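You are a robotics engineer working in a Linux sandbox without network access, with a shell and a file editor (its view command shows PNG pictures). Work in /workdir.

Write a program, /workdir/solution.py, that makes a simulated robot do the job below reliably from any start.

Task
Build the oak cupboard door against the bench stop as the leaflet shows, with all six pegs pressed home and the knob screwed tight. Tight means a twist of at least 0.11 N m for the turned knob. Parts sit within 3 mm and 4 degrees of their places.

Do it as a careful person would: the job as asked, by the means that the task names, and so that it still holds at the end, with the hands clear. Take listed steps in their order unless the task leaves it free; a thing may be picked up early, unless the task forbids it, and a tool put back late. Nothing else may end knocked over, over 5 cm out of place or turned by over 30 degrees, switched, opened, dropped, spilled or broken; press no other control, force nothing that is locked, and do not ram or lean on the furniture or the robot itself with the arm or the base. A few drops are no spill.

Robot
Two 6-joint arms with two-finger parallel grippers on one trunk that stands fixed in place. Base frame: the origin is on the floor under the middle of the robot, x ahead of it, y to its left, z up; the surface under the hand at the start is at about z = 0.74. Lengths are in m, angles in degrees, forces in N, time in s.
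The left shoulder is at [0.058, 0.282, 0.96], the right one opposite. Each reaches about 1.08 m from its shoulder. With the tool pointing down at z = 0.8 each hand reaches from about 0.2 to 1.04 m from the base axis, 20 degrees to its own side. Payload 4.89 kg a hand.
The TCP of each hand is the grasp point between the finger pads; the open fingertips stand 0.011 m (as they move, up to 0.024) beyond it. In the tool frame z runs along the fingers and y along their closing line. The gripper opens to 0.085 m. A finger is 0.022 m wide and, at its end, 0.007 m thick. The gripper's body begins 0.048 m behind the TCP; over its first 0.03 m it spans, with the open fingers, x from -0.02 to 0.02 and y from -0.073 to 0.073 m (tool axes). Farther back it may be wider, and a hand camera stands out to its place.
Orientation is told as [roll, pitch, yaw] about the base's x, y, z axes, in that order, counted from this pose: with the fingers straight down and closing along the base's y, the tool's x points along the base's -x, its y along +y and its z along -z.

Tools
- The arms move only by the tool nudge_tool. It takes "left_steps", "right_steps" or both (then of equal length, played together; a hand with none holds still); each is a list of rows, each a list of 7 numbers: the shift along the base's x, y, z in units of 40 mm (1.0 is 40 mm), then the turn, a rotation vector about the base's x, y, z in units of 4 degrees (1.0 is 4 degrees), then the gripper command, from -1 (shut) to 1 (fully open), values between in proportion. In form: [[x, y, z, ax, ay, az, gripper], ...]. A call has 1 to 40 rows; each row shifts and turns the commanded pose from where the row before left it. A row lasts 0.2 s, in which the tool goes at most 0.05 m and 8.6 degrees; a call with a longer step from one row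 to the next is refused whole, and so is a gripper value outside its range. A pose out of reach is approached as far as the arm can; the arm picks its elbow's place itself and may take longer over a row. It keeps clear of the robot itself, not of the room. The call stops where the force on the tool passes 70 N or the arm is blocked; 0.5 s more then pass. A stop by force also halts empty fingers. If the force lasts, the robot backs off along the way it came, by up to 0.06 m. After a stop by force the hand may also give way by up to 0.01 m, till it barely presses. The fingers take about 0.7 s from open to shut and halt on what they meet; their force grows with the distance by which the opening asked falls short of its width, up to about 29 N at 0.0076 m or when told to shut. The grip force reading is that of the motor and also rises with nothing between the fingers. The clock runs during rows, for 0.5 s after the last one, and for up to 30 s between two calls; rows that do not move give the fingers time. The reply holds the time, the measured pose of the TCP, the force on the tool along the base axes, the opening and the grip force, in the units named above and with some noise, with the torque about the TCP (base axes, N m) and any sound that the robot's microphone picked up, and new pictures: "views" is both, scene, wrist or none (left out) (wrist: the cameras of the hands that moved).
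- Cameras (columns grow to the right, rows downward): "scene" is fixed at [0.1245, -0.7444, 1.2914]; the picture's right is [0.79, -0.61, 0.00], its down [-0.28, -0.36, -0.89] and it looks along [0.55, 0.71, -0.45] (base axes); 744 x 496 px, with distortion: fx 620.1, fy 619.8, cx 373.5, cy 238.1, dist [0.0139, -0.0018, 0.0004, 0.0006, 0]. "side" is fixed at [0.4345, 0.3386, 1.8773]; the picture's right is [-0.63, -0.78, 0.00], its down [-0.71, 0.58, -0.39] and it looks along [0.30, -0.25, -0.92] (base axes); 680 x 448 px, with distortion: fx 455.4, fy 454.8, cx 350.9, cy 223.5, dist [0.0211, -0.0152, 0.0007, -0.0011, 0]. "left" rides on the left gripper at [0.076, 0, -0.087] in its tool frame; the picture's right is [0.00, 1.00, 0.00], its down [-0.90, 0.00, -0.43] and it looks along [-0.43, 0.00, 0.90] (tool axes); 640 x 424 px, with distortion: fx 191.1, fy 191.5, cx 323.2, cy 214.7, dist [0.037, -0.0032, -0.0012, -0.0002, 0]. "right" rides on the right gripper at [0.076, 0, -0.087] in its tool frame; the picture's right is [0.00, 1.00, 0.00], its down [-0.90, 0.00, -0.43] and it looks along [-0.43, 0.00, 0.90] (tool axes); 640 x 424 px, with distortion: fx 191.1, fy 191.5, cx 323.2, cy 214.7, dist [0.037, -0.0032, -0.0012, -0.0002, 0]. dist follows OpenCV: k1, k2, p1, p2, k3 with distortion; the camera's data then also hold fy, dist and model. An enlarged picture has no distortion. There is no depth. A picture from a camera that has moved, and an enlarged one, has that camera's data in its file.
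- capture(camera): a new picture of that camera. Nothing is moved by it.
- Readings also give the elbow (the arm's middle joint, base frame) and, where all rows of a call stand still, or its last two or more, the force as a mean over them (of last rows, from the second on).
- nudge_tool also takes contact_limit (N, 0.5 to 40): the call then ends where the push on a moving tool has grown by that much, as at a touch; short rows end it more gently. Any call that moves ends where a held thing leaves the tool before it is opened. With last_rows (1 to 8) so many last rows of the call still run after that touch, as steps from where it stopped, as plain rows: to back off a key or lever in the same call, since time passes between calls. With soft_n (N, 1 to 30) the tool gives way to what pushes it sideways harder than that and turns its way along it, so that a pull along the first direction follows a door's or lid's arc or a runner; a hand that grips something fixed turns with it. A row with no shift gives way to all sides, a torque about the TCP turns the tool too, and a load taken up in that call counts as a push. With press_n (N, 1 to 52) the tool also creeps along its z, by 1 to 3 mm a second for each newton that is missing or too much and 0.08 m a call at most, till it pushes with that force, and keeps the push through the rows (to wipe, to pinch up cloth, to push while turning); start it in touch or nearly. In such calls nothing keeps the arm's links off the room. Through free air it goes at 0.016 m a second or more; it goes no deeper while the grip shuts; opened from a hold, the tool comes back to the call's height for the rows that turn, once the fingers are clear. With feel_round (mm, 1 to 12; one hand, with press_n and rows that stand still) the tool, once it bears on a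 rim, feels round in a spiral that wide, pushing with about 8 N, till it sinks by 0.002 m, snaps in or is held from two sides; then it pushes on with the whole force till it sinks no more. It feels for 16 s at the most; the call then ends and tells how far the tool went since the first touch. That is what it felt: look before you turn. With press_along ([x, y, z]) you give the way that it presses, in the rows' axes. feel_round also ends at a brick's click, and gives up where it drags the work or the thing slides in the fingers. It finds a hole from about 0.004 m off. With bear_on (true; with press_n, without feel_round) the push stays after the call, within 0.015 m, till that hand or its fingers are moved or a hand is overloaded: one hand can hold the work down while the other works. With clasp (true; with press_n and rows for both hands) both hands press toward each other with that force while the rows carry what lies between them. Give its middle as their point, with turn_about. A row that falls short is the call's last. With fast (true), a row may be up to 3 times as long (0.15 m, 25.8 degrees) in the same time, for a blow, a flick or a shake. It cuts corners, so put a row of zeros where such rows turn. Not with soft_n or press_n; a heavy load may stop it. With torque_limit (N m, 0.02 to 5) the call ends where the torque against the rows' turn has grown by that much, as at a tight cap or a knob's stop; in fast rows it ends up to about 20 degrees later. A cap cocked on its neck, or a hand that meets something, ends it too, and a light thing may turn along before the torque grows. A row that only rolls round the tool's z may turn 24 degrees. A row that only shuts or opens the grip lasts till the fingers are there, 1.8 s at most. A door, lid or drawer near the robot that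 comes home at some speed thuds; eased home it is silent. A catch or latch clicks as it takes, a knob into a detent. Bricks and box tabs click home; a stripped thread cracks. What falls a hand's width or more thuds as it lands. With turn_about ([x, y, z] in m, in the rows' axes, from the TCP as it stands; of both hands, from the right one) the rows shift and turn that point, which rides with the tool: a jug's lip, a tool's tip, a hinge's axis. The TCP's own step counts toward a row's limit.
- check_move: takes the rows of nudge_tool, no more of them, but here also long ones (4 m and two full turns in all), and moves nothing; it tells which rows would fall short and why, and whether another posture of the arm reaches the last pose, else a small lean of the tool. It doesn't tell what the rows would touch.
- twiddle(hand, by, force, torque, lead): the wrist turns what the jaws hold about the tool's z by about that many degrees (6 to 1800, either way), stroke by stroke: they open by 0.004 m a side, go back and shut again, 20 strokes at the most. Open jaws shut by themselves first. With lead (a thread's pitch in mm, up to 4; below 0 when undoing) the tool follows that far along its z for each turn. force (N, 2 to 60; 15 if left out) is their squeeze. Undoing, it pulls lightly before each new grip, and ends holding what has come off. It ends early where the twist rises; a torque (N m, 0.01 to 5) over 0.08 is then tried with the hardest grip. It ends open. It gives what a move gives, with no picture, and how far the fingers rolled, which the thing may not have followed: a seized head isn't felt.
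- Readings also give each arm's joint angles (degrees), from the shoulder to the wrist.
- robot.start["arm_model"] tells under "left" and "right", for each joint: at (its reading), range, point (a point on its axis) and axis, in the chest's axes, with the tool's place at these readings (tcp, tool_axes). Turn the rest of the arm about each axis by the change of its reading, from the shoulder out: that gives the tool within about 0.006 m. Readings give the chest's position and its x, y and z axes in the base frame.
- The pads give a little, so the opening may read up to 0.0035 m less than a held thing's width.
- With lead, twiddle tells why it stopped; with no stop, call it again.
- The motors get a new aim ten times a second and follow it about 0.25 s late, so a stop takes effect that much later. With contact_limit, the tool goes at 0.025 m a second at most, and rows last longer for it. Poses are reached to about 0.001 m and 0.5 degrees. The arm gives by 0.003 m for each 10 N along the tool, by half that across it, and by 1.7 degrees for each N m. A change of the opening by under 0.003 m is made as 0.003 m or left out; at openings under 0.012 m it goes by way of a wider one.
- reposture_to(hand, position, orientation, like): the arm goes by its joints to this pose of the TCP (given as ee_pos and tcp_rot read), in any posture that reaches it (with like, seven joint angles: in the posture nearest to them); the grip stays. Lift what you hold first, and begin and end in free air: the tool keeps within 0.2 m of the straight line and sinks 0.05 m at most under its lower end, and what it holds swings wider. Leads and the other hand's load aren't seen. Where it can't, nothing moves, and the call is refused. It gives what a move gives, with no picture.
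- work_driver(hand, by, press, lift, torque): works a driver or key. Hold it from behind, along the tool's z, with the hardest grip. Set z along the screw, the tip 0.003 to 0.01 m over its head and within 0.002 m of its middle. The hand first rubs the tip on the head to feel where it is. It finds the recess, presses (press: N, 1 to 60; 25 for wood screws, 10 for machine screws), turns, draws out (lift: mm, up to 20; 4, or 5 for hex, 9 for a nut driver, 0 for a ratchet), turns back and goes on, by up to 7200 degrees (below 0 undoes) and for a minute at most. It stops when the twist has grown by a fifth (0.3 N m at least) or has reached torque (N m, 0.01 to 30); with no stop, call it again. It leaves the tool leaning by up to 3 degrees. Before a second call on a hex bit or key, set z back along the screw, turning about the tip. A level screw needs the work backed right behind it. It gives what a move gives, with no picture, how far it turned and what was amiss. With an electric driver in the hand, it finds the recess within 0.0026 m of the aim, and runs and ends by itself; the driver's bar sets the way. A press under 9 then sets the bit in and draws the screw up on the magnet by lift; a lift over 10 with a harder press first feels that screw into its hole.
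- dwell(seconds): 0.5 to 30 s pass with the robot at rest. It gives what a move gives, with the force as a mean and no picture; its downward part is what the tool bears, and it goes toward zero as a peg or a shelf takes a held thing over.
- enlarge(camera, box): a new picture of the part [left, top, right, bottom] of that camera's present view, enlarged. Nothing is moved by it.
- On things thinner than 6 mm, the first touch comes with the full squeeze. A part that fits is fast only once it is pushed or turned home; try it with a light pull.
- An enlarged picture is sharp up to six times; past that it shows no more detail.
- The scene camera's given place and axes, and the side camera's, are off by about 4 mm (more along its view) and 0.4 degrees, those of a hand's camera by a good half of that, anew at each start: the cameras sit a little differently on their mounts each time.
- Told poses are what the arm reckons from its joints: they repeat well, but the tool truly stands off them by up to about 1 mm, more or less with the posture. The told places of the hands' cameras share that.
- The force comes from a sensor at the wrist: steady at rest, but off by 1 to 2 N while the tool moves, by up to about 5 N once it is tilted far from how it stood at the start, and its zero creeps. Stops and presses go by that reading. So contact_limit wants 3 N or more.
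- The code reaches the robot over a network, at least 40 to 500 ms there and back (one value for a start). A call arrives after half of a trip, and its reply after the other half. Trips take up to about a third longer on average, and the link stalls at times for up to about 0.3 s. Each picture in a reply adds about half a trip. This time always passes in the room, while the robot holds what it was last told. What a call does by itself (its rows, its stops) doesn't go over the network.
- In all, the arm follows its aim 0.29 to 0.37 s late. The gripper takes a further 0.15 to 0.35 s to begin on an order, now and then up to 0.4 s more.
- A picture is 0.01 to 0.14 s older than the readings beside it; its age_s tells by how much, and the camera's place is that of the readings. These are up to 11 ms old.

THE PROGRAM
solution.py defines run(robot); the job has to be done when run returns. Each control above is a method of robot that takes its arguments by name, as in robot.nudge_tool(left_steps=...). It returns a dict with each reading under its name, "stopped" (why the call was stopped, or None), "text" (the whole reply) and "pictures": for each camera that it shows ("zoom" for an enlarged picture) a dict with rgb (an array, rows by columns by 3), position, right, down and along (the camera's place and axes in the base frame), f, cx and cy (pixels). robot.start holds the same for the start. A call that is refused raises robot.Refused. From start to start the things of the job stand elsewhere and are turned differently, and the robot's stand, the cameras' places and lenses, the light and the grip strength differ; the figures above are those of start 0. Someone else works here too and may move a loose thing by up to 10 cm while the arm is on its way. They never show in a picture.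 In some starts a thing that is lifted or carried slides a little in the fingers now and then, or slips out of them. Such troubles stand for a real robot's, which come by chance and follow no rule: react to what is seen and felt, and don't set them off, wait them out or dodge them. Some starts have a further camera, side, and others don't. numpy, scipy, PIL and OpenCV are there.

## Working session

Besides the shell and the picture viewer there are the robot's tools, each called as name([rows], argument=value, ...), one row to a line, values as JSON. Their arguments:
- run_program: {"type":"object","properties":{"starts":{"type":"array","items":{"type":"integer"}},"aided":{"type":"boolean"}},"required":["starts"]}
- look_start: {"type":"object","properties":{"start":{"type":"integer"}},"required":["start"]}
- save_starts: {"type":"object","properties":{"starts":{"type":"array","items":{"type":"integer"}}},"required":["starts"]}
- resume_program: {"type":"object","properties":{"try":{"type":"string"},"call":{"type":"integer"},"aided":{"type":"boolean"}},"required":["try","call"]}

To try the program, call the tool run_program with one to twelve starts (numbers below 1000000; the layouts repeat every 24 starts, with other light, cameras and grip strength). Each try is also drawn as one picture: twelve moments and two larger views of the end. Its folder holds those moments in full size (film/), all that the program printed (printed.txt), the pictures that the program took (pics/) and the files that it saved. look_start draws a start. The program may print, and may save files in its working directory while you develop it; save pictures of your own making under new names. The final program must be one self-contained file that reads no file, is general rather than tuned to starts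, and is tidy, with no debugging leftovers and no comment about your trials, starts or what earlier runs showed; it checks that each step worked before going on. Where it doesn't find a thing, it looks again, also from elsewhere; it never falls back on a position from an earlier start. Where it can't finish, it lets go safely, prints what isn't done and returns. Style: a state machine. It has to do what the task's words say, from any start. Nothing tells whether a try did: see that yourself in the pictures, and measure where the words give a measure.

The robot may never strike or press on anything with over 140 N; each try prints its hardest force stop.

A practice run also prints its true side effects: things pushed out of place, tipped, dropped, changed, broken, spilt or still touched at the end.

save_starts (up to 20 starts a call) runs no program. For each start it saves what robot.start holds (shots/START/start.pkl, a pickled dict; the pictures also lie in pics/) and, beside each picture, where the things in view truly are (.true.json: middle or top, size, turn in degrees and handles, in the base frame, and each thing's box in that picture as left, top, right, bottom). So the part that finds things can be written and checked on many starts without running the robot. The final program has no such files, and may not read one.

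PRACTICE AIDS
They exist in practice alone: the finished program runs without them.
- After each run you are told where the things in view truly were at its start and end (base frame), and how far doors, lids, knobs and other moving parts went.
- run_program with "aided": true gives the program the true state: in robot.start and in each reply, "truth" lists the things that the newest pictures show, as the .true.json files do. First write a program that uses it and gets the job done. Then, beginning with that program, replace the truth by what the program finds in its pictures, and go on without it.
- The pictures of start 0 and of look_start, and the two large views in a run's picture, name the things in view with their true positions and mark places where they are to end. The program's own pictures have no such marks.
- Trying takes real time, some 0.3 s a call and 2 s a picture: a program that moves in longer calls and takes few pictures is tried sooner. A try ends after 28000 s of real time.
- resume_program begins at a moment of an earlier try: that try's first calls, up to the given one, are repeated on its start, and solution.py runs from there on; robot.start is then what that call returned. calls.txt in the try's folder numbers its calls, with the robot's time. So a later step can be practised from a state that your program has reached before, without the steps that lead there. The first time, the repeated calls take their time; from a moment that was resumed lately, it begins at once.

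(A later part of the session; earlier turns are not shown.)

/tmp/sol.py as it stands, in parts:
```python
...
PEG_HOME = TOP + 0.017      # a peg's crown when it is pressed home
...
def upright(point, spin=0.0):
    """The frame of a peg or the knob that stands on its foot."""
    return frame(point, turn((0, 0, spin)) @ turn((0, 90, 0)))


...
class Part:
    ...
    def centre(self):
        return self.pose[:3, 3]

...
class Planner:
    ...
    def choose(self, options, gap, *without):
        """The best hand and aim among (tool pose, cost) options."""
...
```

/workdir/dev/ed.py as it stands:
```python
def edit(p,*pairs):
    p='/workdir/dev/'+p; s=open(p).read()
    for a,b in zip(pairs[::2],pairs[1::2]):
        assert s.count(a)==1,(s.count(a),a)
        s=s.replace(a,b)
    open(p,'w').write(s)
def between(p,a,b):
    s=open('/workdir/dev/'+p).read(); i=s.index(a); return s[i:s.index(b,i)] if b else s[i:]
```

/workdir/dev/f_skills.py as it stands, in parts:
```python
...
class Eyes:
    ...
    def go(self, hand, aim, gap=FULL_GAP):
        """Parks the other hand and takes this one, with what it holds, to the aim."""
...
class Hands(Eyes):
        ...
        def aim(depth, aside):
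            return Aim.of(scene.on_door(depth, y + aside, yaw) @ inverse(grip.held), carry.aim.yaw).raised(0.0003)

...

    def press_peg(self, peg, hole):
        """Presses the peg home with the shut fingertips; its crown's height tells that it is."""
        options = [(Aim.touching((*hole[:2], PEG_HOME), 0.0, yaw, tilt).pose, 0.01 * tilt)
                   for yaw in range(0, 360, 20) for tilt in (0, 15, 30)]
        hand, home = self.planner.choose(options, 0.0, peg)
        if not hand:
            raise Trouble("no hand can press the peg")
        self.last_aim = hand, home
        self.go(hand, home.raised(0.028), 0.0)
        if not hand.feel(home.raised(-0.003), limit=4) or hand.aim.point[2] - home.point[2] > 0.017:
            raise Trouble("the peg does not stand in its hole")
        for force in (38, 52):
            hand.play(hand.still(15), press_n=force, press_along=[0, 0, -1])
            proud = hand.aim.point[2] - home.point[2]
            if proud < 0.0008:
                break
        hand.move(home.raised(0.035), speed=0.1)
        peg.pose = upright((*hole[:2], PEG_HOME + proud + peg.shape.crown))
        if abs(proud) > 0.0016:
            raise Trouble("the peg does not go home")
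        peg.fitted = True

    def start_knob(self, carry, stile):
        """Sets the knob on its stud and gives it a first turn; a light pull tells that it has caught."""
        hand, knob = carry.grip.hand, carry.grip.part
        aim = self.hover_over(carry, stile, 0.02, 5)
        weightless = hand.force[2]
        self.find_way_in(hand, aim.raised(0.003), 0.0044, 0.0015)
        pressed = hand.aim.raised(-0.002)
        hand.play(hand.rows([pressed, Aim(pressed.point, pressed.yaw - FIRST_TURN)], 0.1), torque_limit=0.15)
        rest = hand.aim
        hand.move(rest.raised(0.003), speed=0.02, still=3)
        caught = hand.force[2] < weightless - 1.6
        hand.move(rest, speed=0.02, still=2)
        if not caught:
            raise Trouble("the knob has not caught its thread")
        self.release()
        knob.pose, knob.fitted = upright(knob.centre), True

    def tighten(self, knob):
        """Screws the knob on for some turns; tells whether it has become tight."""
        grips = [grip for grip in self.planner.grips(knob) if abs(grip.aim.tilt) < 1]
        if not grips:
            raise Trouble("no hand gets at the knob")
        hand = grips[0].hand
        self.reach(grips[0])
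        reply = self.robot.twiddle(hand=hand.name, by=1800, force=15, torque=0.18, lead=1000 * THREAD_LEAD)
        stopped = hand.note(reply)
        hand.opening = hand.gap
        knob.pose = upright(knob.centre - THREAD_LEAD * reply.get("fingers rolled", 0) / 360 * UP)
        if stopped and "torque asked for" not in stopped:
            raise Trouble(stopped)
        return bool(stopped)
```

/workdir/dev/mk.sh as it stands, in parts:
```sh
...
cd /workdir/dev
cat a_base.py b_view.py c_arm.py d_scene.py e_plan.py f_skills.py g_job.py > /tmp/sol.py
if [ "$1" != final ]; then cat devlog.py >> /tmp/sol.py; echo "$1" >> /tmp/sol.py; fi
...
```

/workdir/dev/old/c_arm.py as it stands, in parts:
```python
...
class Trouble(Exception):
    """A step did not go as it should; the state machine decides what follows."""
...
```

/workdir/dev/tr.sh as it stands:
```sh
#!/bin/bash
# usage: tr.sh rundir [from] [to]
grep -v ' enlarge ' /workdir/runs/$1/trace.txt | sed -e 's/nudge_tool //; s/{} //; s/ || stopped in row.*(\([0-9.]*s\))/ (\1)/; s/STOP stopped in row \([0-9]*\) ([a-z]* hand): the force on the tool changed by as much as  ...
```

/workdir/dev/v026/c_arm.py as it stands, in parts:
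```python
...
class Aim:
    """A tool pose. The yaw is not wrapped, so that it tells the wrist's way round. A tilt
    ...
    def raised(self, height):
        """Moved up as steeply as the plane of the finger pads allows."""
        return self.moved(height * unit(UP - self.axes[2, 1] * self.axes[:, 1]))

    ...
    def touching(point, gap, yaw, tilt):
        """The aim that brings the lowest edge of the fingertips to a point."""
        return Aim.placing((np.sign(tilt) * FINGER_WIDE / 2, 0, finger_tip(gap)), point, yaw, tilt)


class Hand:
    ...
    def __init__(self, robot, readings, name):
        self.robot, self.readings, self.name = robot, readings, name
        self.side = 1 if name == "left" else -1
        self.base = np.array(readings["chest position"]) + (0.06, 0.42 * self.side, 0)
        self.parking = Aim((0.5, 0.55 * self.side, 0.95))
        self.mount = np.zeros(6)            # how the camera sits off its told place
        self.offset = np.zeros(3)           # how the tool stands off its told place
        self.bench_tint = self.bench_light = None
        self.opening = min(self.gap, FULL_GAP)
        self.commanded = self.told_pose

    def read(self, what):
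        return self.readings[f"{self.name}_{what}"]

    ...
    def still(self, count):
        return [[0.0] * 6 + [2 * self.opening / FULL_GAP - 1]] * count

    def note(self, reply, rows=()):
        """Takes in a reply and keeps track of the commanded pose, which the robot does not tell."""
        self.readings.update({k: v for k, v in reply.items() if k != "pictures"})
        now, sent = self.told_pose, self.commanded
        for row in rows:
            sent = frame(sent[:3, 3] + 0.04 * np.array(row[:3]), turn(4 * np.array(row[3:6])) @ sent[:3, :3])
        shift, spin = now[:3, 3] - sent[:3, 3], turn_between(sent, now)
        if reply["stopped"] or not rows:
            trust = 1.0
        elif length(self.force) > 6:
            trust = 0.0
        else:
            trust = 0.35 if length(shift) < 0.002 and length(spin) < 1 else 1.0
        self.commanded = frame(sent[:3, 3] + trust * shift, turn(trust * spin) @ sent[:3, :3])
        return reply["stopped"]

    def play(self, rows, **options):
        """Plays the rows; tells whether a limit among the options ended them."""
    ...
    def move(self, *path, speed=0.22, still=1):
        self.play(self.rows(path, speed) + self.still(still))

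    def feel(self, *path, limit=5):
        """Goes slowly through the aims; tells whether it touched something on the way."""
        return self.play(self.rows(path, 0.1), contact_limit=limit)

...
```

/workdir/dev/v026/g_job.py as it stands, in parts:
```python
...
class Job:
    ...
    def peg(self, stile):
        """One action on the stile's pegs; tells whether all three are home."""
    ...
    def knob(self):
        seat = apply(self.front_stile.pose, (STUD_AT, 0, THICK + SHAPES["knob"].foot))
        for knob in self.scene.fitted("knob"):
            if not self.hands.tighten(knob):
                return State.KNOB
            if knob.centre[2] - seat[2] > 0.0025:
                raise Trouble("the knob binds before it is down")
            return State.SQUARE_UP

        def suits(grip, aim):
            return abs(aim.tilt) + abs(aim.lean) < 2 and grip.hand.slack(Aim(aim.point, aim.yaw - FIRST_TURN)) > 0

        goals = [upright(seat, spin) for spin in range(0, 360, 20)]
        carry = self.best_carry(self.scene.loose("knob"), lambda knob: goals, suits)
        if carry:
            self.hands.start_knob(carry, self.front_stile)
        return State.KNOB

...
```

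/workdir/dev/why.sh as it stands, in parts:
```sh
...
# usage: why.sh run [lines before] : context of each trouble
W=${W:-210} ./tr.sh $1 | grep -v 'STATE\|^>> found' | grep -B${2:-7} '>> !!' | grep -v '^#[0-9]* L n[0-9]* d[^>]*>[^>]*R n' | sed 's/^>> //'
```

```bash
cd /workdir/dev; python3 - <<'E'
from ed import *
edit('c_arm.py',
'''        self.commanded = self.told_pose

''','''        self.commanded = self.told_pose
        self.heard_snap = False             # in the latest call

''',
'''        now, sent = self.told_pose, self.commanded
''','''        self.heard_snap = "snap" in reply["text"]
        now, sent = self.told_pose, self.commanded
''')
edit('f_skills.py',
between('f_skills.py','    def press_peg','    def start_knob'),
'''    def touch_crown(self, part, point):
        """Lowers the shut fingertips onto a peg or the knob, whose crown belongs at the point."""
        options = [(Aim.touching(point, 0.0, yaw, tilt).pose, 0.01 * tilt)
                   for yaw in range(0, 360, 20) for tilt in (0, 15, 30)]
        hand, home = self.planner.choose(options, 0.0, part)
        if not hand:
            raise Trouble(f"no hand gets over the {part.kind}")
        self.last_aim = hand, home
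        self.go(hand, home.raised(0.028), 0.0)
        if not hand.feel(home.raised(-0.007), limit=4) or hand.aim.point[2] - home.point[2] > 0.017:
            raise Trouble(f"the {part.kind} does not stand in its place")
        return hand, home

    def press_peg(self, peg, hole):
        """Presses the peg home; its snap and the height of its crown tell that it is."""
        hand, home = self.touch_crown(peg, (*hole[:2], PEG_HOME))
        for force in (38, 52):
            hand.play(hand.still(15), press_n=force, press_along=[0, 0, -1])
            proud, snapped = hand.aim.point[2] - home.point[2], hand.heard_snap
            if snapped:
                break
        hand.move(home.raised(0.035), speed=0.1)
        peg.pose = upright((*hole[:2], PEG_HOME + proud + peg.shape.crown))
        if abs(proud) > (0.003 if snapped else 0.0016):
            raise Trouble("the peg does not go home")
        peg.fitted = True

''',
'''        return bool(stopped)
''','''        return bool(stopped)

    def check_knob_down(self, knob, seat):
        """Feels the knob's height, since a thread that binds halfway is hard to turn as well."""
        hand, home = self.touch_crown(knob, (*knob.centre[:2], seat[2] - knob.shape.crown))
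        proud = hand.aim.point[2] - home.point[2]
        hand.move(home.raised(0.035), speed=0.1)
        knob.pose = upright((*knob.centre[:2], seat[2] + proud))
        if proud > 0.0025:
            raise Trouble("the knob binds before it is down")
''')
edit('g_job.py','''            if knob.centre[2] - seat[2] > 0.0025:
                raise Trouble("the knob binds before it is down")
''','''            self.hands.check_knob_down(knob, seat)
''')
E
sed -i "s/grep -B\${2:-7} '>> !!'/grep -v 'door is built' | grep -B\${2:-7} '>> !!'/" why.sh; W=170 ./why.sh 026_start2 7 | tail -8; ./mk.sh ""
```

```text
#439 {cl4} L n3 d[0.2,0.2,-47.8] g-0.43 -> [0.936,0.2455,0.763] [0.2,-45.0,-32.7] F[-3.3,0.1,1.3] gap 0.024 t=984.8
#440 L n3 d[-0.0,0.2,0.7] g-0.43 -> [0.936,0.2456,0.763] [-0.3,-45.0,-32.4] F[-3.6,-0.1,1.0] gap 0.024 t=986.5
#441 L n1 d[0.0,0.0,0.0] g-1.00 -> [0.9362,0.246,0.7631] [-0.2,-45.2,-32.5] F[-2.8,0.6,1.3] gap 0.0132 t=988.2
#442 L n21 d[-346.0,-126.4,48.2] g-1.00 -> [0.5897,0.1194,0.8097] [0.0,45.2,-19.9] F[-1.9,0.5,1.9] gap 0.0132 t=993.6
fit peg v 443 (572.6 125.4 59.1 y161.2 p86 r-0) d [0.3,-0.3,-0.2] h0.77
fit peg v 443 (572.2 125.6 59.4 y159.2 p80 r0) d [-0.1,-0.1,0.1] h0.78
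fit peg v 443 (572.6 125.4 59.0 y161.4 p86 r-0) d [0.3,-0.3,-0.2] h0.77
!! the pegs in the closing stile: the peg has slid in the fingers
2062 ../solution.py
```

run_program(starts=[3,4,5,6,7,8])

```text
start 3: the program ran to its end; ended at 1061 s after 453 calls; force stops 1, the hardest at 70 N; side effects: none; picture: runs/027_start3/film.png
truly, at the start (base frame, m): closing stile middle [0.597, -0.047, 0.755], turned 88.0 degrees; end rail middle [0.738, 0.209, 0.75], turned 10.0 degrees; middle rail middle [0.76, -0.097, 0.75], turned -144.0 degrees; end rail middle [0.708, 0.402, 0.75], turned -66.0 degrees; tongued board middle [0.62, -0.334, 0.75], turned -123.0 degrees; tongued board middle [0.644, -0.556, 0.75], turned 81.0 degrees; tongued board middle [0.71, -0.267, 0.75], turned -90.0 degrees; tongued board middle [0.728, -0.523, 0.75], turned -71.0 degrees; tongued board middle [0.833, -0.298, 0.75], turned 144.0 degrees; tongued board middle [0.901, -0.472, 0.75], turned 79.0 degrees; joint peg middle [0.829, 0.285, 0.762], turned -90.0 degrees; joint peg middle [0.829, 0.24, 0.762], turned -90.0 degrees; joint peg middle [0.676, 0.119, 0.747], turned -53.0 degrees; joint peg middle [0.88, 0.349, 0.747], turned 178.0 degrees; joint peg middle [0.934, 0.224, 0.747], turned 52.0 degrees; joint peg middle [0.761, 0.019, 0.747], turned -153.0 degrees
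truly, at the end (base frame, m): closing stile middle [0.719, -0.049, 0.755], turned 90.0 degrees; end rail middle [0.8, -0.174, 0.75], turned 90.0 degrees; middle rail middle [0.8, -0.049, 0.75], turned -90.0 degrees; end rail middle [0.8, 0.076, 0.75], turned -90.0 degrees; tongued board middle [0.8, -0.111, 0.75], turned -90.0 degrees; tongued board middle [0.76, 0.014, 0.75], turned 90.0 degrees; tongued board middle [0.84, -0.112, 0.75], turned -90.0 degrees; tongued board middle [0.76, -0.111, 0.75], turned -90.0 degrees; tongued board middle [0.84, 0.013, 0.75], turned 90.0 degrees; tongued board middle [0.8, 0.014, 0.75], turned 90.0 degrees; joint peg middle [0.724, -0.049, 0.76], turned -100.0 degrees; joint peg middle [0.876, 0.076, 0.76], turned -83.0 degrees; joint peg middle [0.876, -0.174, 0.76], turned -171.0 degrees; joint peg middle [0.724, -0.174, 0.76], turned 101.0 degrees; joint peg middle [0.724, 0.076, 0.76], turned 56.0 degrees; joint peg middle [0.876, -0.049, 0.76], turned 158.0 degrees
The door is built.

start 4: the program ran to its end; ended at 1009 s after 578 calls; force stops 1, the hardest at 70 N; side effects: none; picture: runs/027_start4/film.png
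truly, at the start (base frame, m): closing stile middle [0.62, 0.046, 0.755], turned 91.0 degrees; end rail middle [0.603, 0.466, 0.75], turned -11.0 degrees; middle rail middle [0.746, 0.022, 0.75], turned 44.0 degrees; end rail middle [0.806, 0.535, 0.75], turned -5.0 degrees; tongued board middle [0.615, -0.232, 0.75], turned 130.0 degrees; tongued board middle [0.663, -0.493, 0.75], turned 95.0 degrees; tongued board middle [0.718, -0.208, 0.75], turned -84.0 degrees; tongued board middle [0.678, -0.362, 0.75], turned 60.0 degrees; tongued board middle [0.858, -0.172, 0.75], turned -81.0 degrees; tongued board middle [0.805, -0.302, 0.75], turned 99.0 degrees; joint peg middle [0.829, 0.385, 0.762], turned -90.0 degrees; joint peg middle [0.757, 0.328, 0.747], turned -134.0 degrees; joint peg middle [0.693, 0.177, 0.747], turned -171.0 degrees; joint peg middle [1.069, 0.286, 0.747], turned 116.0 degrees; joint peg middle [1.012, 0.318, 0.747], turned 112.0 degrees; joint peg middle [0.822, 0.135, 0.747], turned 120.0 degrees
truly, at the end (base frame, m): closing stile middle [0.719, 0.05, 0.755], turned 90.0 degrees; end rail middle [0.8, -0.075, 0.75], turned 90.0 degrees; middle rail middle [0.8, 0.051, 0.75], turned -90.0 degrees; end rail middle [0.8, 0.176, 0.75], turned -90.0 degrees; tongued board middle [0.801, -0.012, 0.75], turned 90.0 degrees; tongued board middle [0.761, 0.113, 0.75], turned 90.0 degrees; tongued board middle [0.841, -0.012, 0.75], turned -90.0 degrees; tongued board middle [0.761, -0.012, 0.75], turned 90.0 degrees; tongued board middle [0.841, 0.113, 0.75], turned -90.0 degrees; tongued board middle [0.801, 0.113, 0.75], turned 90.0 degrees; joint peg middle [0.876, 0.05, 0.76], turned -90.0 degrees; joint peg middle [0.724, 0.05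, 0.76], turned -140.0 degrees; joint peg middle [0.876, 0.175, 0.76], turned 157.0 degrees; joint peg middle [1.069, 0.286, 0.747], turned 116.0 degrees; joint peg middle [0.724, 0.175, 0.76], turned 99.0 degrees; joint peg middle [0.876, -0.075, 0.76], turned 129.0 degrees
the closing stile on the rails: the stile is not where it was
the pegs in the closing stile: no hand gets at the peg
the pegs in the closing stile: no hand gets at the peg
the pegs in the closing stile: no hand gets at the peg
the pegs in the closing stile: no hand gets at the peg
the pegs in the closing stile: no hand gets at the peg
the pegs in the closing stile: no hand gets at the peg
the pegs in the closing stile: no hand gets at the peg
the pegs in the closing stile: no hand gets at the peg
the pegs in the closing stile: no hand gets at the peg
Not done: the pegs in the closing stile; the knob screwed tight; the door against the stop

start 5: the program ran to its end; ended at 993 s after 454 calls; force stops 2, the hardest at 70 N; side effects: none; picture: runs/027_start5/film.png
truly, at the start (base frame, m): closing stile middle [0.482, 0.089, 0.755], turned 91.0 degrees; end rail middle [0.639, 0.024, 0.75], turned 157.0 degrees; middle rail middle [0.572, 0.326, 0.75], turned -69.0 degrees; end rail middle [0.579, 0.504, 0.75], turned -36.0 degrees; tongued board middle [0.52, -0.195, 0.75], turned 86.0 degrees; tongued board middle [0.59, -0.493, 0.75], turned 79.0 degrees; tongued board middle [0.599, -0.183, 0.75], turned -70.0 degrees; tongued board middle [0.582, -0.327, 0.75], turned -83.0 degrees; tongued board middle [0.708, -0.242, 0.75], turned -84.0 degrees; tongued board middle [0.82, -0.372, 0.75], turned -30.0 degrees; joint peg middle [0.701, 0.443, 0.747], turned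 23.0 degrees; joint peg middle [0.705, 0.325, 0.762], turned -99.0 degrees; joint peg middle [0.698, 0.28, 0.762], turned -99.0 degrees; joint peg middle [0.766, 0.43, 0.747], turned -128.0 degrees; joint peg middle [0.747, 0.318, 0.762], turned -99.0 degrees; joint peg middle [0.815, 0.296, 0.747], turned -170.0 degrees
truly, at the end (base frame, m): closing stile middle [0.619, 0.048, 0.755], turned 90.0 degrees; end rail middle [0.7, -0.076, 0.75], turned 90.0 degrees; middle rail middle [0.7, 0.049, 0.75], turned -90.0 degrees; end rail middle [0.7, 0.174, 0.75], turned -90.0 degrees; tongued board middle [0.74, 0.111, 0.75], turned 90.0 degrees; tongued board middle [0.66, 0.111, 0.75], turned 90.0 degrees; tongued board middle [0.74, -0.014, 0.75], turned -90.0 degrees; tongued board middle [0.7, 0.111, 0.75], turned -90.0 degrees; tongued board middle [0.7, -0.014, 0.75], turned -90.0 degrees; tongued board middle [0.66, -0.014, 0.75], turned -90.0 degrees; joint peg middle [0.624, 0.048, 0.76], turned 21.0 degrees; joint peg middle [0.776, 0.174, 0.76], turned -103.0 degrees; joint peg middle [0.776, 0.049, 0.76], turned -113.0 degrees; joint peg middle [0.624, 0.173, 0.76], turned -129.0 degrees; joint peg middle [0.776, -0.076, 0.76], turned -96.0 degrees; joint peg middle [0.624, -0.077, 0.76], turned -109.0 degrees
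the rails in the hinge stile: the rail is not where it was
the pegs in the hinge stile: the peg has moved
The door is built.

start 6: the program ran to its end; ended at 1205 s after 622 calls; force stops 1, the hardest at 70 N; side effects: none; picture: runs/027_start6/film.png
truly, at the start (base frame, m): closing stile middle [0.496, 0.115, 0.755], turned 95.0 degrees; end rail middle [0.637, 0.584, 0.75], turned -88.0 degrees; middle rail middle [0.653, 0.116, 0.75], turned -42.0 degrees; end rail middle [0.577, 0.335, 0.75], turned 76.0 degrees; tongued board middle [0.473, -0.137, 0.75], turned -87.0 degrees; tongued board middle [0.605, -0.377, 0.75], turned 2.0 degrees; tongued board middle [0.598, -0.078, 0.75], turned 60.0 degrees; tongued board middle [0.567, -0.223, 0.75], turned 65.0 degrees; tongued board middle [0.764, -0.143, 0.75], turned -82.0 degrees; tongued board middle [0.791, -0.365, 0.75], turned -139.0 degrees; joint peg middle [0.729, 0.435, 0.762], turned -90.0 degrees; joint peg middle [0.689, 0.452, 0.747], turned -118.0 degrees; joint peg middle [0.729, 0.345, 0.762], turned -90.0 degrees; joint peg middle [0.858, 0.454, 0.747], turned 61.0 degrees; joint peg middle [0.823, 0.392, 0.747], turned -130.0 degrees; joint peg middle [0.935, 0.383, 0.747], turned -99.0 degrees
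truly, at the end (base frame, m): closing stile middle [0.619, 0.101, 0.755], turned 90.0 degrees; end rail middle [0.7, -0.024, 0.75], turned 90.0 degrees; middle rail middle [0.7, 0.101, 0.75], turned -90.0 degrees; end rail middle [0.7, 0.226, 0.75], turned -90.0 degrees; tongued board middle [0.701, 0.038, 0.75], turned -90.0 degrees; tongued board middle [0.661, 0.038, 0.75], turned -90.0 degrees; tongued board middle [0.741, 0.038, 0.75], turned 90.0 degrees; tongued board middle [0.701, 0.163, 0.75], turned 90.0 degrees; tongued board middle [0.741, 0.163, 0.75], turned -90.0 degrees; tongued board middle [0.661, 0.164, 0.75], turned -90.0 degrees; joint peg middle [0.776, -0.024, 0.76], turned -103.0 degrees; joint peg middle [0.624, 0.101, 0.76], turned -102.0 degrees; joint peg middle [0.776, 0.101, 0.76], turned -96.0 degrees; joint peg middle [0.776, 0.226, 0.76], turned 63.0 degrees; joint peg middle [0.624, 0.226, 0.76], turned -147.0 degrees; joint peg middle [0.799, 0.433, 0.747], turned 32.0 degrees
calibrating the cameras: the left camera could not be calibrated
the pegs in the closing stile: stopped in row 6 (left hand): the held thing left the tool; the commanded pose is now the measured one
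the pegs in the closing stile: no hand gets at the peg
the pegs in the closing stile: no hand gets at the peg
the pegs in the closing stile: no hand gets at the peg
the pegs in the closing stile: no hand gets at the peg
the pegs in the closing stile: no hand gets at the peg
the pegs in the closing stile: no hand gets at the peg
the pegs in the closing stile: no hand gets at the peg
the pegs in the closing stile: no hand gets at the peg
Not done: the pegs in the closing stile; the knob screwed tight; the door against the stop

start 7: the program ran to its end; ended at 1024 s after 465 calls; force stops 0; side effects: none; picture: runs/027_start7/film.png
truly, at the start (base frame, m): closing stile middle [0.492, 0.023, 0.755], turned 92.0 degrees; end rail middle [0.568, 0.341, 0.75], turned -86.0 degrees; middle rail middle [0.589, 0.256, 0.75], turned -94.0 degrees; end rail middle [0.661, 0.51, 0.75], turned -74.0 degrees; tongued board middle [0.514, -0.211, 0.75], turned -163.0 degrees; tongued board middle [0.549, -0.369, 0.75], turned -98.0 degrees; tongued board middle [0.718, 0.004, 0.75], turned -92.0 degrees; tongued board middle [0.626, -0.36, 0.75], turned -102.0 degrees; tongued board middle [0.667, -0.173, 0.75], turned 73.0 degrees; tongued board middle [0.721, -0.338, 0.75], turned -110.0 degrees; joint peg middle [0.687, 0.381, 0.747], turned -110.0 degrees; joint peg middle [0.729, 0.34, 0.762], turned -90.0 degrees; joint peg middle [0.625, 0.107, 0.747], turned 144.0 degrees; joint peg middle [0.786, 0.431, 0.747], turned 155.0 degrees; joint peg middle [0.942, 0.334, 0.747], turned 34.0 degrees; joint peg middle [0.826, 0.306, 0.747], turned -26.0 degrees
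truly, at the end (base frame, m): closing stile middle [0.619, 0.05, 0.755], turned 90.0 degrees; end rail middle [0.7, 0.175, 0.75], turned -90.0 degrees; middle rail middle [0.7, 0.05, 0.75], turned -90.0 degrees; end rail middle [0.7, -0.075, 0.75], turned 90.0 degrees; tongued board middle [0.739, -0.012, 0.75], turned 90.0 degrees; tongued board middle [0.66, 0.113, 0.75], turned -90.0 degrees; tongued board middle [0.699, -0.012, 0.75], turned 90.0 degrees; tongued board middle [0.659, -0.012, 0.75], turned -90.0 degrees; tongued board middle [0.74, 0.113, 0.75], turned 90.0 degrees; tongued board middle [0.7, 0.113, 0.75], turned -90.0 degrees; joint peg middle [0.624, 0.175, 0.76], turned -61.0 degrees; joint peg middle [0.776, 0.051, 0.76], turned -92.0 degrees; joint peg middle [0.776, -0.074, 0.76], turned 143.0 degrees; joint peg middle [0.624, -0.075, 0.76], turned 63.0 degrees; joint peg middle [0.624, 0.05, 0.76], turned 23.0 degrees; joint peg middle [0.776, 0.176, 0.76], turned -55.0 degrees
The door is built.

start 8: the program ran to its end; ended at 1237 s after 682 calls; force stops 0; side effects: none; picture: runs/027_start8/film.png
truly, at the start (base frame, m): closing stile middle [0.565, 0.061, 0.755], turned -74.0 degrees; end rail middle [0.606, 0.306, 0.75], turned -109.0 degrees; middle rail middle [0.72, 0.056, 0.75], turned -42.0 degrees; end rail middle [0.64, 0.494, 0.75], turned 155.0 degrees; tongued board middle [0.583, -0.183, 0.75], turned -107.0 degrees; tongued board middle [0.571, -0.384, 0.75], turned -99.0 degrees; tongued board middle [0.678, -0.252, 0.75], turned -90.0 degrees; tongued board middle [0.684, -0.442, 0.75], turned 109.0 degrees; tongued board middle [0.756, -0.222, 0.75], turned -72.0 degrees; tongued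 board middle [0.819, -0.335, 0.75], turned -148.0 degrees; joint peg middle [0.794, 0.481, 0.747], turned -59.0 degrees; joint peg middle [0.709, 0.382, 0.747], turned -3.0 degrees; joint peg middle [0.779, 0.295, 0.762], turned -90.0 degrees; joint peg middle [0.915, 0.416, 0.747], turned -157.0 degrees; joint peg middle [0.86, 0.419, 0.747], turned 98.0 degrees; joint peg middle [0.75, 0.19, 0.747], turned 84.0 degrees
truly, at the end (base frame, m): closing stile middle [0.567, -0.021, 0.755], turned 132.0 degrees; end rail middle [0.544, 0.125, 0.75], turned -48.0 degrees; middle rail middle [0.627, 0.033, 0.75], turned -48.0 degrees; end rail middle [0.711, -0.06, 0.75], turned 132.0 degrees; tongued board middle [0.7, 0.013, 0.75], turned -48.0 degrees; tongued board middle [0.586, 0.079, 0.75], turned -47.0 degrees; tongued board middle [0.67, -0.013, 0.75], turned -48.0 degrees; tongued board middle [0.64, -0.04, 0.75], turned 132.0 degrees; tongued board middle [0.616, 0.106, 0.75], turned -47.0 degrees; tongued board middle [0.556, 0.053, 0.75], turned 132.0 degrees; joint peg middle [0.571, -0.018, 0.76], turned -38.0 degrees; joint peg middle [0.768, -0.01, 0.76], turned 118.0 degrees; joint peg middle [0.684, 0.083, 0.76], turned -54.0 degrees; joint peg middle [0.654, -0.111, 0.76], turned -77.0 degrees; joint peg middle [0.487, 0.075, 0.76], turned 142.0 degrees; joint peg middle [0.6, 0.176, 0.76], turned 143.0 degrees
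the knob screwed tight: the knob has not caught its thread
the knob screwed tight: the knob has slid in the fingers
the knob screwed tight: the stile is not where it was
Looking again for: knob
the knob screwed tight: the stile is not where it was
the knob screwed tight: the stile is not where it was
the knob screwed tight: the knob has slid in the fingers
the knob screwed tight: the stile is not where it was
the knob screwed tight: the stile is not where it was
the knob screwed tight: the stile is not where it was
Not done: the knob screwed tight; the door against the stop
```

```bash
cd /workdir/dev; for s in 3 4 5 6; do grep -B2 -A1 'STOP' ../runs/027_start$s/trace.txt | grep -v 'changed by as much' | grep -B1 -A1 'STOP.*\(70\|passed\|force\)' | cut -c1-520 | head -4; grep 'END' ../runs/027_start$s/trace.txt; done
```

```text
#379 nudge_tool {} L n11 d[-9.7, -17.6, 39.4] g-1.00 -> [0.7254, 0.0754, 0.8292] [0.2, 0.1, -120.0] F[-0.4, 0.0, 0.1] T[0.01, -0.07, 0.0] gap 0.0 t=771.5 (2.6s)
#381 nudge_tool {'press_n': 38, 'press_along': [0, 0, -1]} L n15 d[0.0, 0.0, 0.0] g-1.00 -> [0.7256, 0.074, 0.8022] [0.1, 0.0, -119.9] F[-1.8, 0.4, 3.7] T[0.1, -0.03, 0.01] gap 0.0 t=775.0 STOP stopped in row 6 (left hand): the force on the tool passed its limit at 70 N (the readings are from after the stop); the commanded pose is now the measured one || heard: snap / stops so far: 1, the hardest at 70 N (5.3s)
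#382 nudge_tool {} L n3 d[-0.3, 1.3, 33.9] g-1.00 -> [0.7251, 0.075, 0.8351] [0.2, 0.1, -120.0] F[-0.2, 0.0, 0.2] T[0.01, -0.04, 0.02] gap 0.0 t=776.4 || stops so far: 1, the hardest at 70 N (1.8s)
--
>> END real 1305
#210 nudge_tool {} L n10 d[18.4, -0.3, 39.2] g-1.00 -> [0.8761, 0.1752, 0.8275] [0.1, 0.3, 0.2] F[-0.1, 0.4, -0.2] T[-0.06, -0.01, -0.01] gap 0.0 t=397.0 (2.1s)
#212 nudge_tool {'press_n': 38, 'press_along': [0, 0, -1]} L n15 d[0.0, 0.0, 0.0] g-1.00 -> [0.876, 0.1749, 0.8016] [0.1, 0.2, 0.2] F[0.7, 1.0, 3.5] T[-0.11, 0.1, 0.01] gap 0.0 t=400.4 STOP stopped in row 6 (left hand): the force on the tool passed its limit at 70 N (the readings are from after the stop); the commanded pose is now the measured one || heard: snap / stops so far: 1, the hardest at 70 N (2.7s)
#213 nudge_tool {} L n3 d[-0.1, 0.1, 34.2] g-1.00 -> [0.8763, 0.1746, 0.8354] [0.1, 0.3, 0.2] F[0.7, 0.3, -0.3] T[-0.05, 0.1, 0.0] gap 0.0 t=401.8 || stops so far: 1, the hardest at 70 N (1.7s)
>> END real 1123
#200 nudge_tool {} L n4 d[-0.7, -0.2, 30.9] g-1.00 -> [0.776, -0.0771, 0.8265] [-0.4, 0.4, 20.1] F[0.0, 0.6, 0.3] T[-0.09, 0.0, -0.01] gap 0.0 t=333.2 (1.4s)
#202 nudge_tool {'press_n': 38, 'press_along': [0, 0, -1]} L n15 d[0.0, 0.0, 0.0] g-1.00 -> [0.7758, -0.0773, 0.8019] [0.1, -0.1, 19.6] F[-0.5, 0.8, 3.8] T[-0.04, 0.06, 0.0] gap 0.0 t=336.7 STOP stopped in row 6 (left hand): the force on the tool passed its limit at 70 N (the readings are from after the stop); the commanded pose is now the measured one || heard: snap / stops so far: 1, the hardest at 70 N (3.4s)
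#203 nudge_tool {} L n3 d[-0.6, 0.3, 34.2] g-1.00 -> [0.7745, -0.0771, 0.8357] [0.1, -0.1, 20.1] F[-0.2, 0.5, 0.8] T[-0.08, -0.03, -0.02] gap 0.0 t=338.0 || stops so far: 1, the hardest at 70 N (2.2s)
--
>> END real 1261
#208 nudge_tool {} L n4 d[0.8, 0.4, 33.4] g-1.00 -> [0.7755, -0.0247, 0.8281] [-0.1, 0.1, -140.1] F[0.2, -0.4, -0.6] T[0.06, 0.02, -0.01] gap 0.0 t=413.4 (1.3s)
#210 nudge_tool {'press_n': 38, 'press_along': [0, 0, -1]} L n15 d[0.0, 0.0, 0.0] g-1.00 -> [0.7765, -0.0248, 0.8018] [-0.2, 0.1, -140.1] F[-1.3, -0.5, 2.2] T[0.04, 0.02, 0.02] gap 0.0 t=417.2 STOP stopped in row 5 (left hand): the force on the tool passed its limit at 70 N (the readings are from after the stop); the commanded pose is now the measured one || heard: snap / stops so far: 1, the hardest at 70 N (2.6s)
#211 nudge_tool {} L n3 d[-0.7, 0.1, 33.8] g-1.00 -> [0.7756, -0.0252, 0.8354] [0.3, 0.0, -140.1] F[0.0, 0.3, -0.8] T[-0.06, -0.01, 0.0] gap 0.0 t=418.7 || stops so far: 1, the hardest at 70 N (2.0s)
--
>> END real 1237
```

```bash
cd /workdir/dev; W=215 ./tr.sh 027_start8 | grep -v 'STATE\|found' | sed -n '/start_knob/,$p' | awk '/^#.* L n[0-9]* .* R n/{next} {print}' | head -64 | sed 's/^>> //'
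```

```text
start_knob knob right (820.8 -169.6 20.0 y0.8 p90 r0) aim [0.0,0.0,0.0] gap 0.039 cost 0.21 to (669.5 -13.2 41.0 y0.0 p90 r0) [-1.0,-0.0,-0.0]
reach knob right (820.8 -169.6 20.0 y0.8 p90 r0) aim [0.0,0.0,0.0] gap 0.039 cost 0.11 
#409 L n20 d[-174.1,626.0,133.4] g1.00 -> [0.4995,0.5499,0.9487] [0.0,0.0,0.2] F[1.1,0.8,-0.1] gap 0.0851 t=817.1
#410 R n16 d[320.9,380.1,-129.6] g-0.09 -> [0.8198,-0.1687,0.8206] [-0.1,-0.2,0.0] F[-0.5,-1.1,0.2] gap 0.0384 t=821.1
fit knob v 411 (820.8 -169.5 20.0 y2.8 p90 r0) d [-0.0,0.1,0.0] h1.00
#412 {cl4} R n3 d[0.4,-0.2,-45.1] g-0.09 -> [0.8209,-0.1696,0.775] [-0.1,-0.2,2.0] F[0.3,-0.9,0.5] gap 0.0384 t=823.8
#413 R n1 d[0.0,0.0,0.0] g-1.00 -> [0.8209,-0.1697,0.775] [-0.1,-0.2,2.0] F[0.1,-0.9,0.4] gap 0.028 t=825.4
#414 R n15 d[-151.2,156.5,40.8] g-1.00 -> [0.6698,-0.0125,0.8157] [0.1,0.1,-0.7] F[-0.5,-0.8,-0.5] gap 0.028 t=829.2
fit knob v 415 (669.0 -12.3 61.2 y159.7 p88 r1) d [-0.6,0.3,0.5] h0.84 s1.00
fit knob v 415 (669.0 -12.3 61.2 y159.8 p88 r1) d [-0.6,0.4,0.5] h0.84 s1.00
fit knob v 415 (668.9 -12.2 61.1 y158.5 p89 r0) d [-0.7,0.4,0.4] h0.88 s1.00
fit stile v 416 (669.6 49.0 -0.1 y90.0 p-0 r0) d [-0.0,-0.3,-0.1] b1.00 f0.69 h0.00 l1.00 r0.51
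#417 R n3 d[0.0,-0.5,-8.4] g-1.00 -> [0.6697,-0.0136,0.8075] [0.1,0.1,-0.7] F[0.2,-0.3,0.2] gap 0.028 t=831.0
#418 {cl4} R n1 d[0.0,0.1,-9.0] g-1.00 -> [0.6698,-0.0132,0.8021] [0.1,0.1,-0.7] F[0.3,-0.5,1.2] gap 0.028 t=832.2 TOUCH
#419 {'torque_limit': 0.15} R n21 d[0.0,0.0,-2.0] g-1.00 -> [0.6684,-0.0136,0.8016] [0.0,-0.2,-140.8] F[-2.6,-2.4,2.8] gap 0.028 t=837.4
#420 R n4 d[0.0,0.0,3.0] g-1.00 -> [0.6685,-0.0134,0.8017] [0.0,-0.4,-140.9] F[-2.1,-1.8,-1.6] gap 0.028 t=839.0
#421 R n3 d[-0.1,-0.2,-0.1] g-1.00 -> [0.6684,-0.0134,0.8017] [0.0,-0.1,-140.9] F[-2.0,-2.2,-1.7] gap 0.028 t=840.4
!! the knob screwed tight: the knob has not caught its thread
#422 R n11 d[-28.4,-176.1,2.9] g-1.00 -> [0.6409,-0.1899,0.8059] [0.1,0.0,-140.8] F[-0.2,1.0,-4.8] gap 0.028 t=843.5
#423 {cl4} R n6 d[0.7,-0.3,-99.1] g-1.00 -> [0.6411,-0.1899,0.8028] [-0.1,-0.1,-140.8] F[-0.6,0.0,-2.6] gap 0.028 t=844.8 TOUCH
#424 R n1 d[0.0,0.0,0.0] g-0.09 -> [0.6411,-0.1899,0.803] [0.0,-0.1,-140.8] F[-0.1,-0.1,-0.3] gap 0.0392 t=846.1
#425 R n24 d[-140.9,-359.9,147.1] g1.00 -> [0.5001,-0.5485,0.9494] [-0.1,0.5,-0.2] F[0.2,-0.3,0.2] gap 0.0851 t=851.7
fit stile v 433 (826.6 52.9 0.0 y-90.7 p-0 r0) d [-5.0,3.6,0.0] b0.00 f0.30 h0.00 l0.38 r0.00
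start_knob knob right (641.5 -189.2 48.3 y-173.1 p90 r-0) aim [0.0,0.0,0.0] gap 0.039 cost 0.18 to (669.5 -13.2 41.0 y-100.0 p90 r0) [27.0,0.0,0.0]
reach knob right (641.5 -189.2 48.3 y-173.1 p90 r-0) aim [0.0,0.0,0.0] gap 0.039 cost 0.08 
#445 R n14 d[141.4,360.8,-101.2] g-0.09 -> [0.641,-0.1889,0.8485] [0.0,0.1,0.0] F[-0.4,-0.3,-0.5] gap 0.0392 t=877.2
fit knob v 446 (641.2 -189.2 48.3 y-170.1 p90 r-0) d [-0.2,-0.0,0.0] h0.88
#447 {cl4} R n3 d[-0.0,-0.1,-44.9] g-0.09 -> [0.6408,-0.1889,0.8038] [0.2,-0.3,2.9] F[0.1,-0.2,0.4] gap 0.0392 t=879.9
#448 R n1 d[0.0,0.0,0.0] g-1.00 -> [0.6408,-0.189,0.8037] [0.3,-0.3,2.9] F[-0.1,-0.9,0.2] gap 0.028 t=881.3
#449 R n10 d[28.1,175.7,12.7] g-1.00 -> [0.6621,-0.0105,0.8164] [0.9,0.8,27.5] F[-23.3,3.3,0.6] gap 0.0277 t=884.1
fit knob v 450 (660.5 -11.0 61.2 y-162.7 p83 r-6) d [-1.6,-0.7,0.2] h0.89 s1.00
fit knob v 450 (660.5 -11.0 61.2 y-162.3 p83 r-6) d [-1.6,-0.6,0.2] h0.89 s1.00
fit knob v 450 (660.4 -11.0 61.2 y-163.0 p84 r-6) d [-1.7,-0.7,0.2] h0.89 s1.00
!! the knob screwed tight: the knob has slid in the fingers
#451 R n11 d[-28.9,-177.3,-10.8] g-1.00 -> [0.6395,-0.192,0.8054] [1.2,1.2,27.6] F[-3.7,0.1,-3.5] gap 0.0277 t=887.5
#452 {cl4} R n7 d[-1.5,1.0,-100.1] g-1.00 -> [0.6397,-0.1926,0.8042] [1.3,1.2,27.6] F[-3.1,-0.6,-2.9] gap 0.0277 t=888.6 TOUCH
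#453 R n1 d[0.0,0.0,0.0] g-0.09 -> [0.6401,-0.1908,0.8045] [1.0,0.9,27.6] F[0.2,-0.7,-0.4] gap 0.0384 t=890.0
#454 R n14 d[-139.7,-357.9,145.7] g1.00 -> [0.5001,-0.5487,0.9497] [-0.5,-0.2,-0.1] F[-0.1,-0.1,-0.8] gap 0.0848 t=893.6
fit stile v 466 (842.0 45.7 0.0 y-93.2 p-0 r0) d [10.4,-3.7,0.0] b0.16 f0.01 h0.13 l0.17 r0.01
start_knob knob right (636.5 -193.1 48.8 y177.2 p88 r-2) aim [0.0,0.0,0.0] gap 0.039 cost 0.19 to (669.5 -13.2 41.0 y-40.0 p90 r0) [46.0,2.0,-0.0]
reach knob right (636.5 -193.1 48.8 y177.2 p88 r-2) aim [0.0,0.0,0.0] gap 0.039 cost 0.08 
#474 R n13 d[136.7,356.9,-100.9] g-0.09 -> [0.636,-0.1933,0.8492] [-0.1,0.1,-0.2] F[-0.2,-0.7,-0.4] gap 0.0392 t=918.6
fit knob v 475 (636.0 -192.7 48.8 y174.2 p88 r-2) d [-0.5,0.4,0.0] h0.86
#476 {cl4} R n3 d[-0.2,0.5,-45.0] g-0.09 -> [0.6359,-0.1922,0.8045] [-0.1,0.1,-2.7] F[-0.1,-0.3,0.6] gap 0.0392 t=921.3
#477 R n1 d[0.0,0.0,0.0] g-1.00 -> [0.6358,-0.1925,0.8045] [0.0,0.1,-2.7] F[-0.1,0.0,0.4] gap 0.0277 t=922.7
#478 R n11 d[33.0,178.8,12.3] g-1.00 -> [0.6682,-0.0153,0.8169] [0.1,-1.8,46.4] F[-4.7,-4.1,-4.1] gap 0.0277 t=925.8
fit knob v 479 (668.4 -14.8 60.7 y-129.3 p86 r-4) d [-0.2,0.0,-0.5] h1.00 s1.00
fit knob v 479 (668.4 -14.8 60.7 y-129.4 p85 r-5) d [-0.2,0.0,-0.5] h1.00 s1.00
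fit knob v 479 (668.4 -14.8 60.7 y-130.0 p86 r-4) d [-0.2,0.0,-0.5] h1.00 s1.00
fit stile v 480 (669.6 49.3 0.0 y89.9 p-0 r0) d [0.0,0.0,0.0] b0.00 h0.00 l0.04 r0.04
!! the knob screwed tight: the stile is not where it was
#481 R n11 d[-29.4,-176.9,-11.0] g-1.00 -> [0.6392,-0.1909,0.8065] [0.1,-1.8,46.4] F[0.5,1.3,-1.2] gap 0.0277 t=929.3
#482 {cl4} R n6 d[-0.4,-0.1,-99.5] g-1.00 -> [0.6393,-0.1911,0.8059] [0.0,-1.7,46.4] F[0.0,0.3,-1.3] gap 0.0277 t=930.4 TOUCH
#483 R n1 d[0.0,0.0,0.0] g-0.09 -> [0.6392,-0.191,0.806] [0.0,-1.7,46.4] F[-0.3,0.3,0.1] gap 0.0392 t=931.8
#484 R n14 d[-139.1,-358.8,144.1] g1.00 -> [0.5012,-0.5497,0.9499] [0.1,-0.1,-0.1] F[0.2,0.2,0.2] gap 0.0851 t=935.4
fit stile v 496 (833.0 45.8 0.0 y-91.0 p-0 r0) d [1.3,-3.6,0.0] b0.33 f0.00 h0.04 l0.00 r0.00
!! Looking again for: knob
fit stile v 511 (827.0 53.1 0.0 y-90.1 p-0 r0) d [-4.7,3.8,0.0] b0.00 f0.08 h0.00 l0.35 r0.00
start_knob knob right (640.7 -189.5 47.3 y-28.2 p89 r-0) aim [-0.0,0.0,0.0] gap 0.039 cost 0.19 to (669.5 -13.2 41.0 y60.0 p90 r0) [67.0,-1.0,0.0]
reach knob right (640.7 -189.5 47.3 y-28.2 p89 r-0) aim [-0.0,0.0,0.0] gap 0.039 cost 0.08 
#523 R n14 d[140.8,360.6,-102.3] g-0.09 -> [0.641,-0.1892,0.8479] [0.0,0.0,-0.1] F[-0.3,-0.7,-0.7] gap 0.0384 t=988.3
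fit knob v 524 (640.7 -189.6 47.3 y-28.1 p89 r-0) d [0.0,-0.1,0.0] h0.91
#525 {cl4} R n3 d[-0.1,-0.1,-45.1] g-0.09 -> [0.6411,-0.1891,0.8026] [0.0,0.0,0.4] F[0.0,-0.3,0.1] gap 0.0384 t=991.1
#526 R n1 d[0.0,0.0,0.0] g-1.00 -> [0.6411,-0.1892,0.8027] [0.0,0.0,0.4] F[0.3,-1.0,0.6] gap 0.028 t=992.6
```

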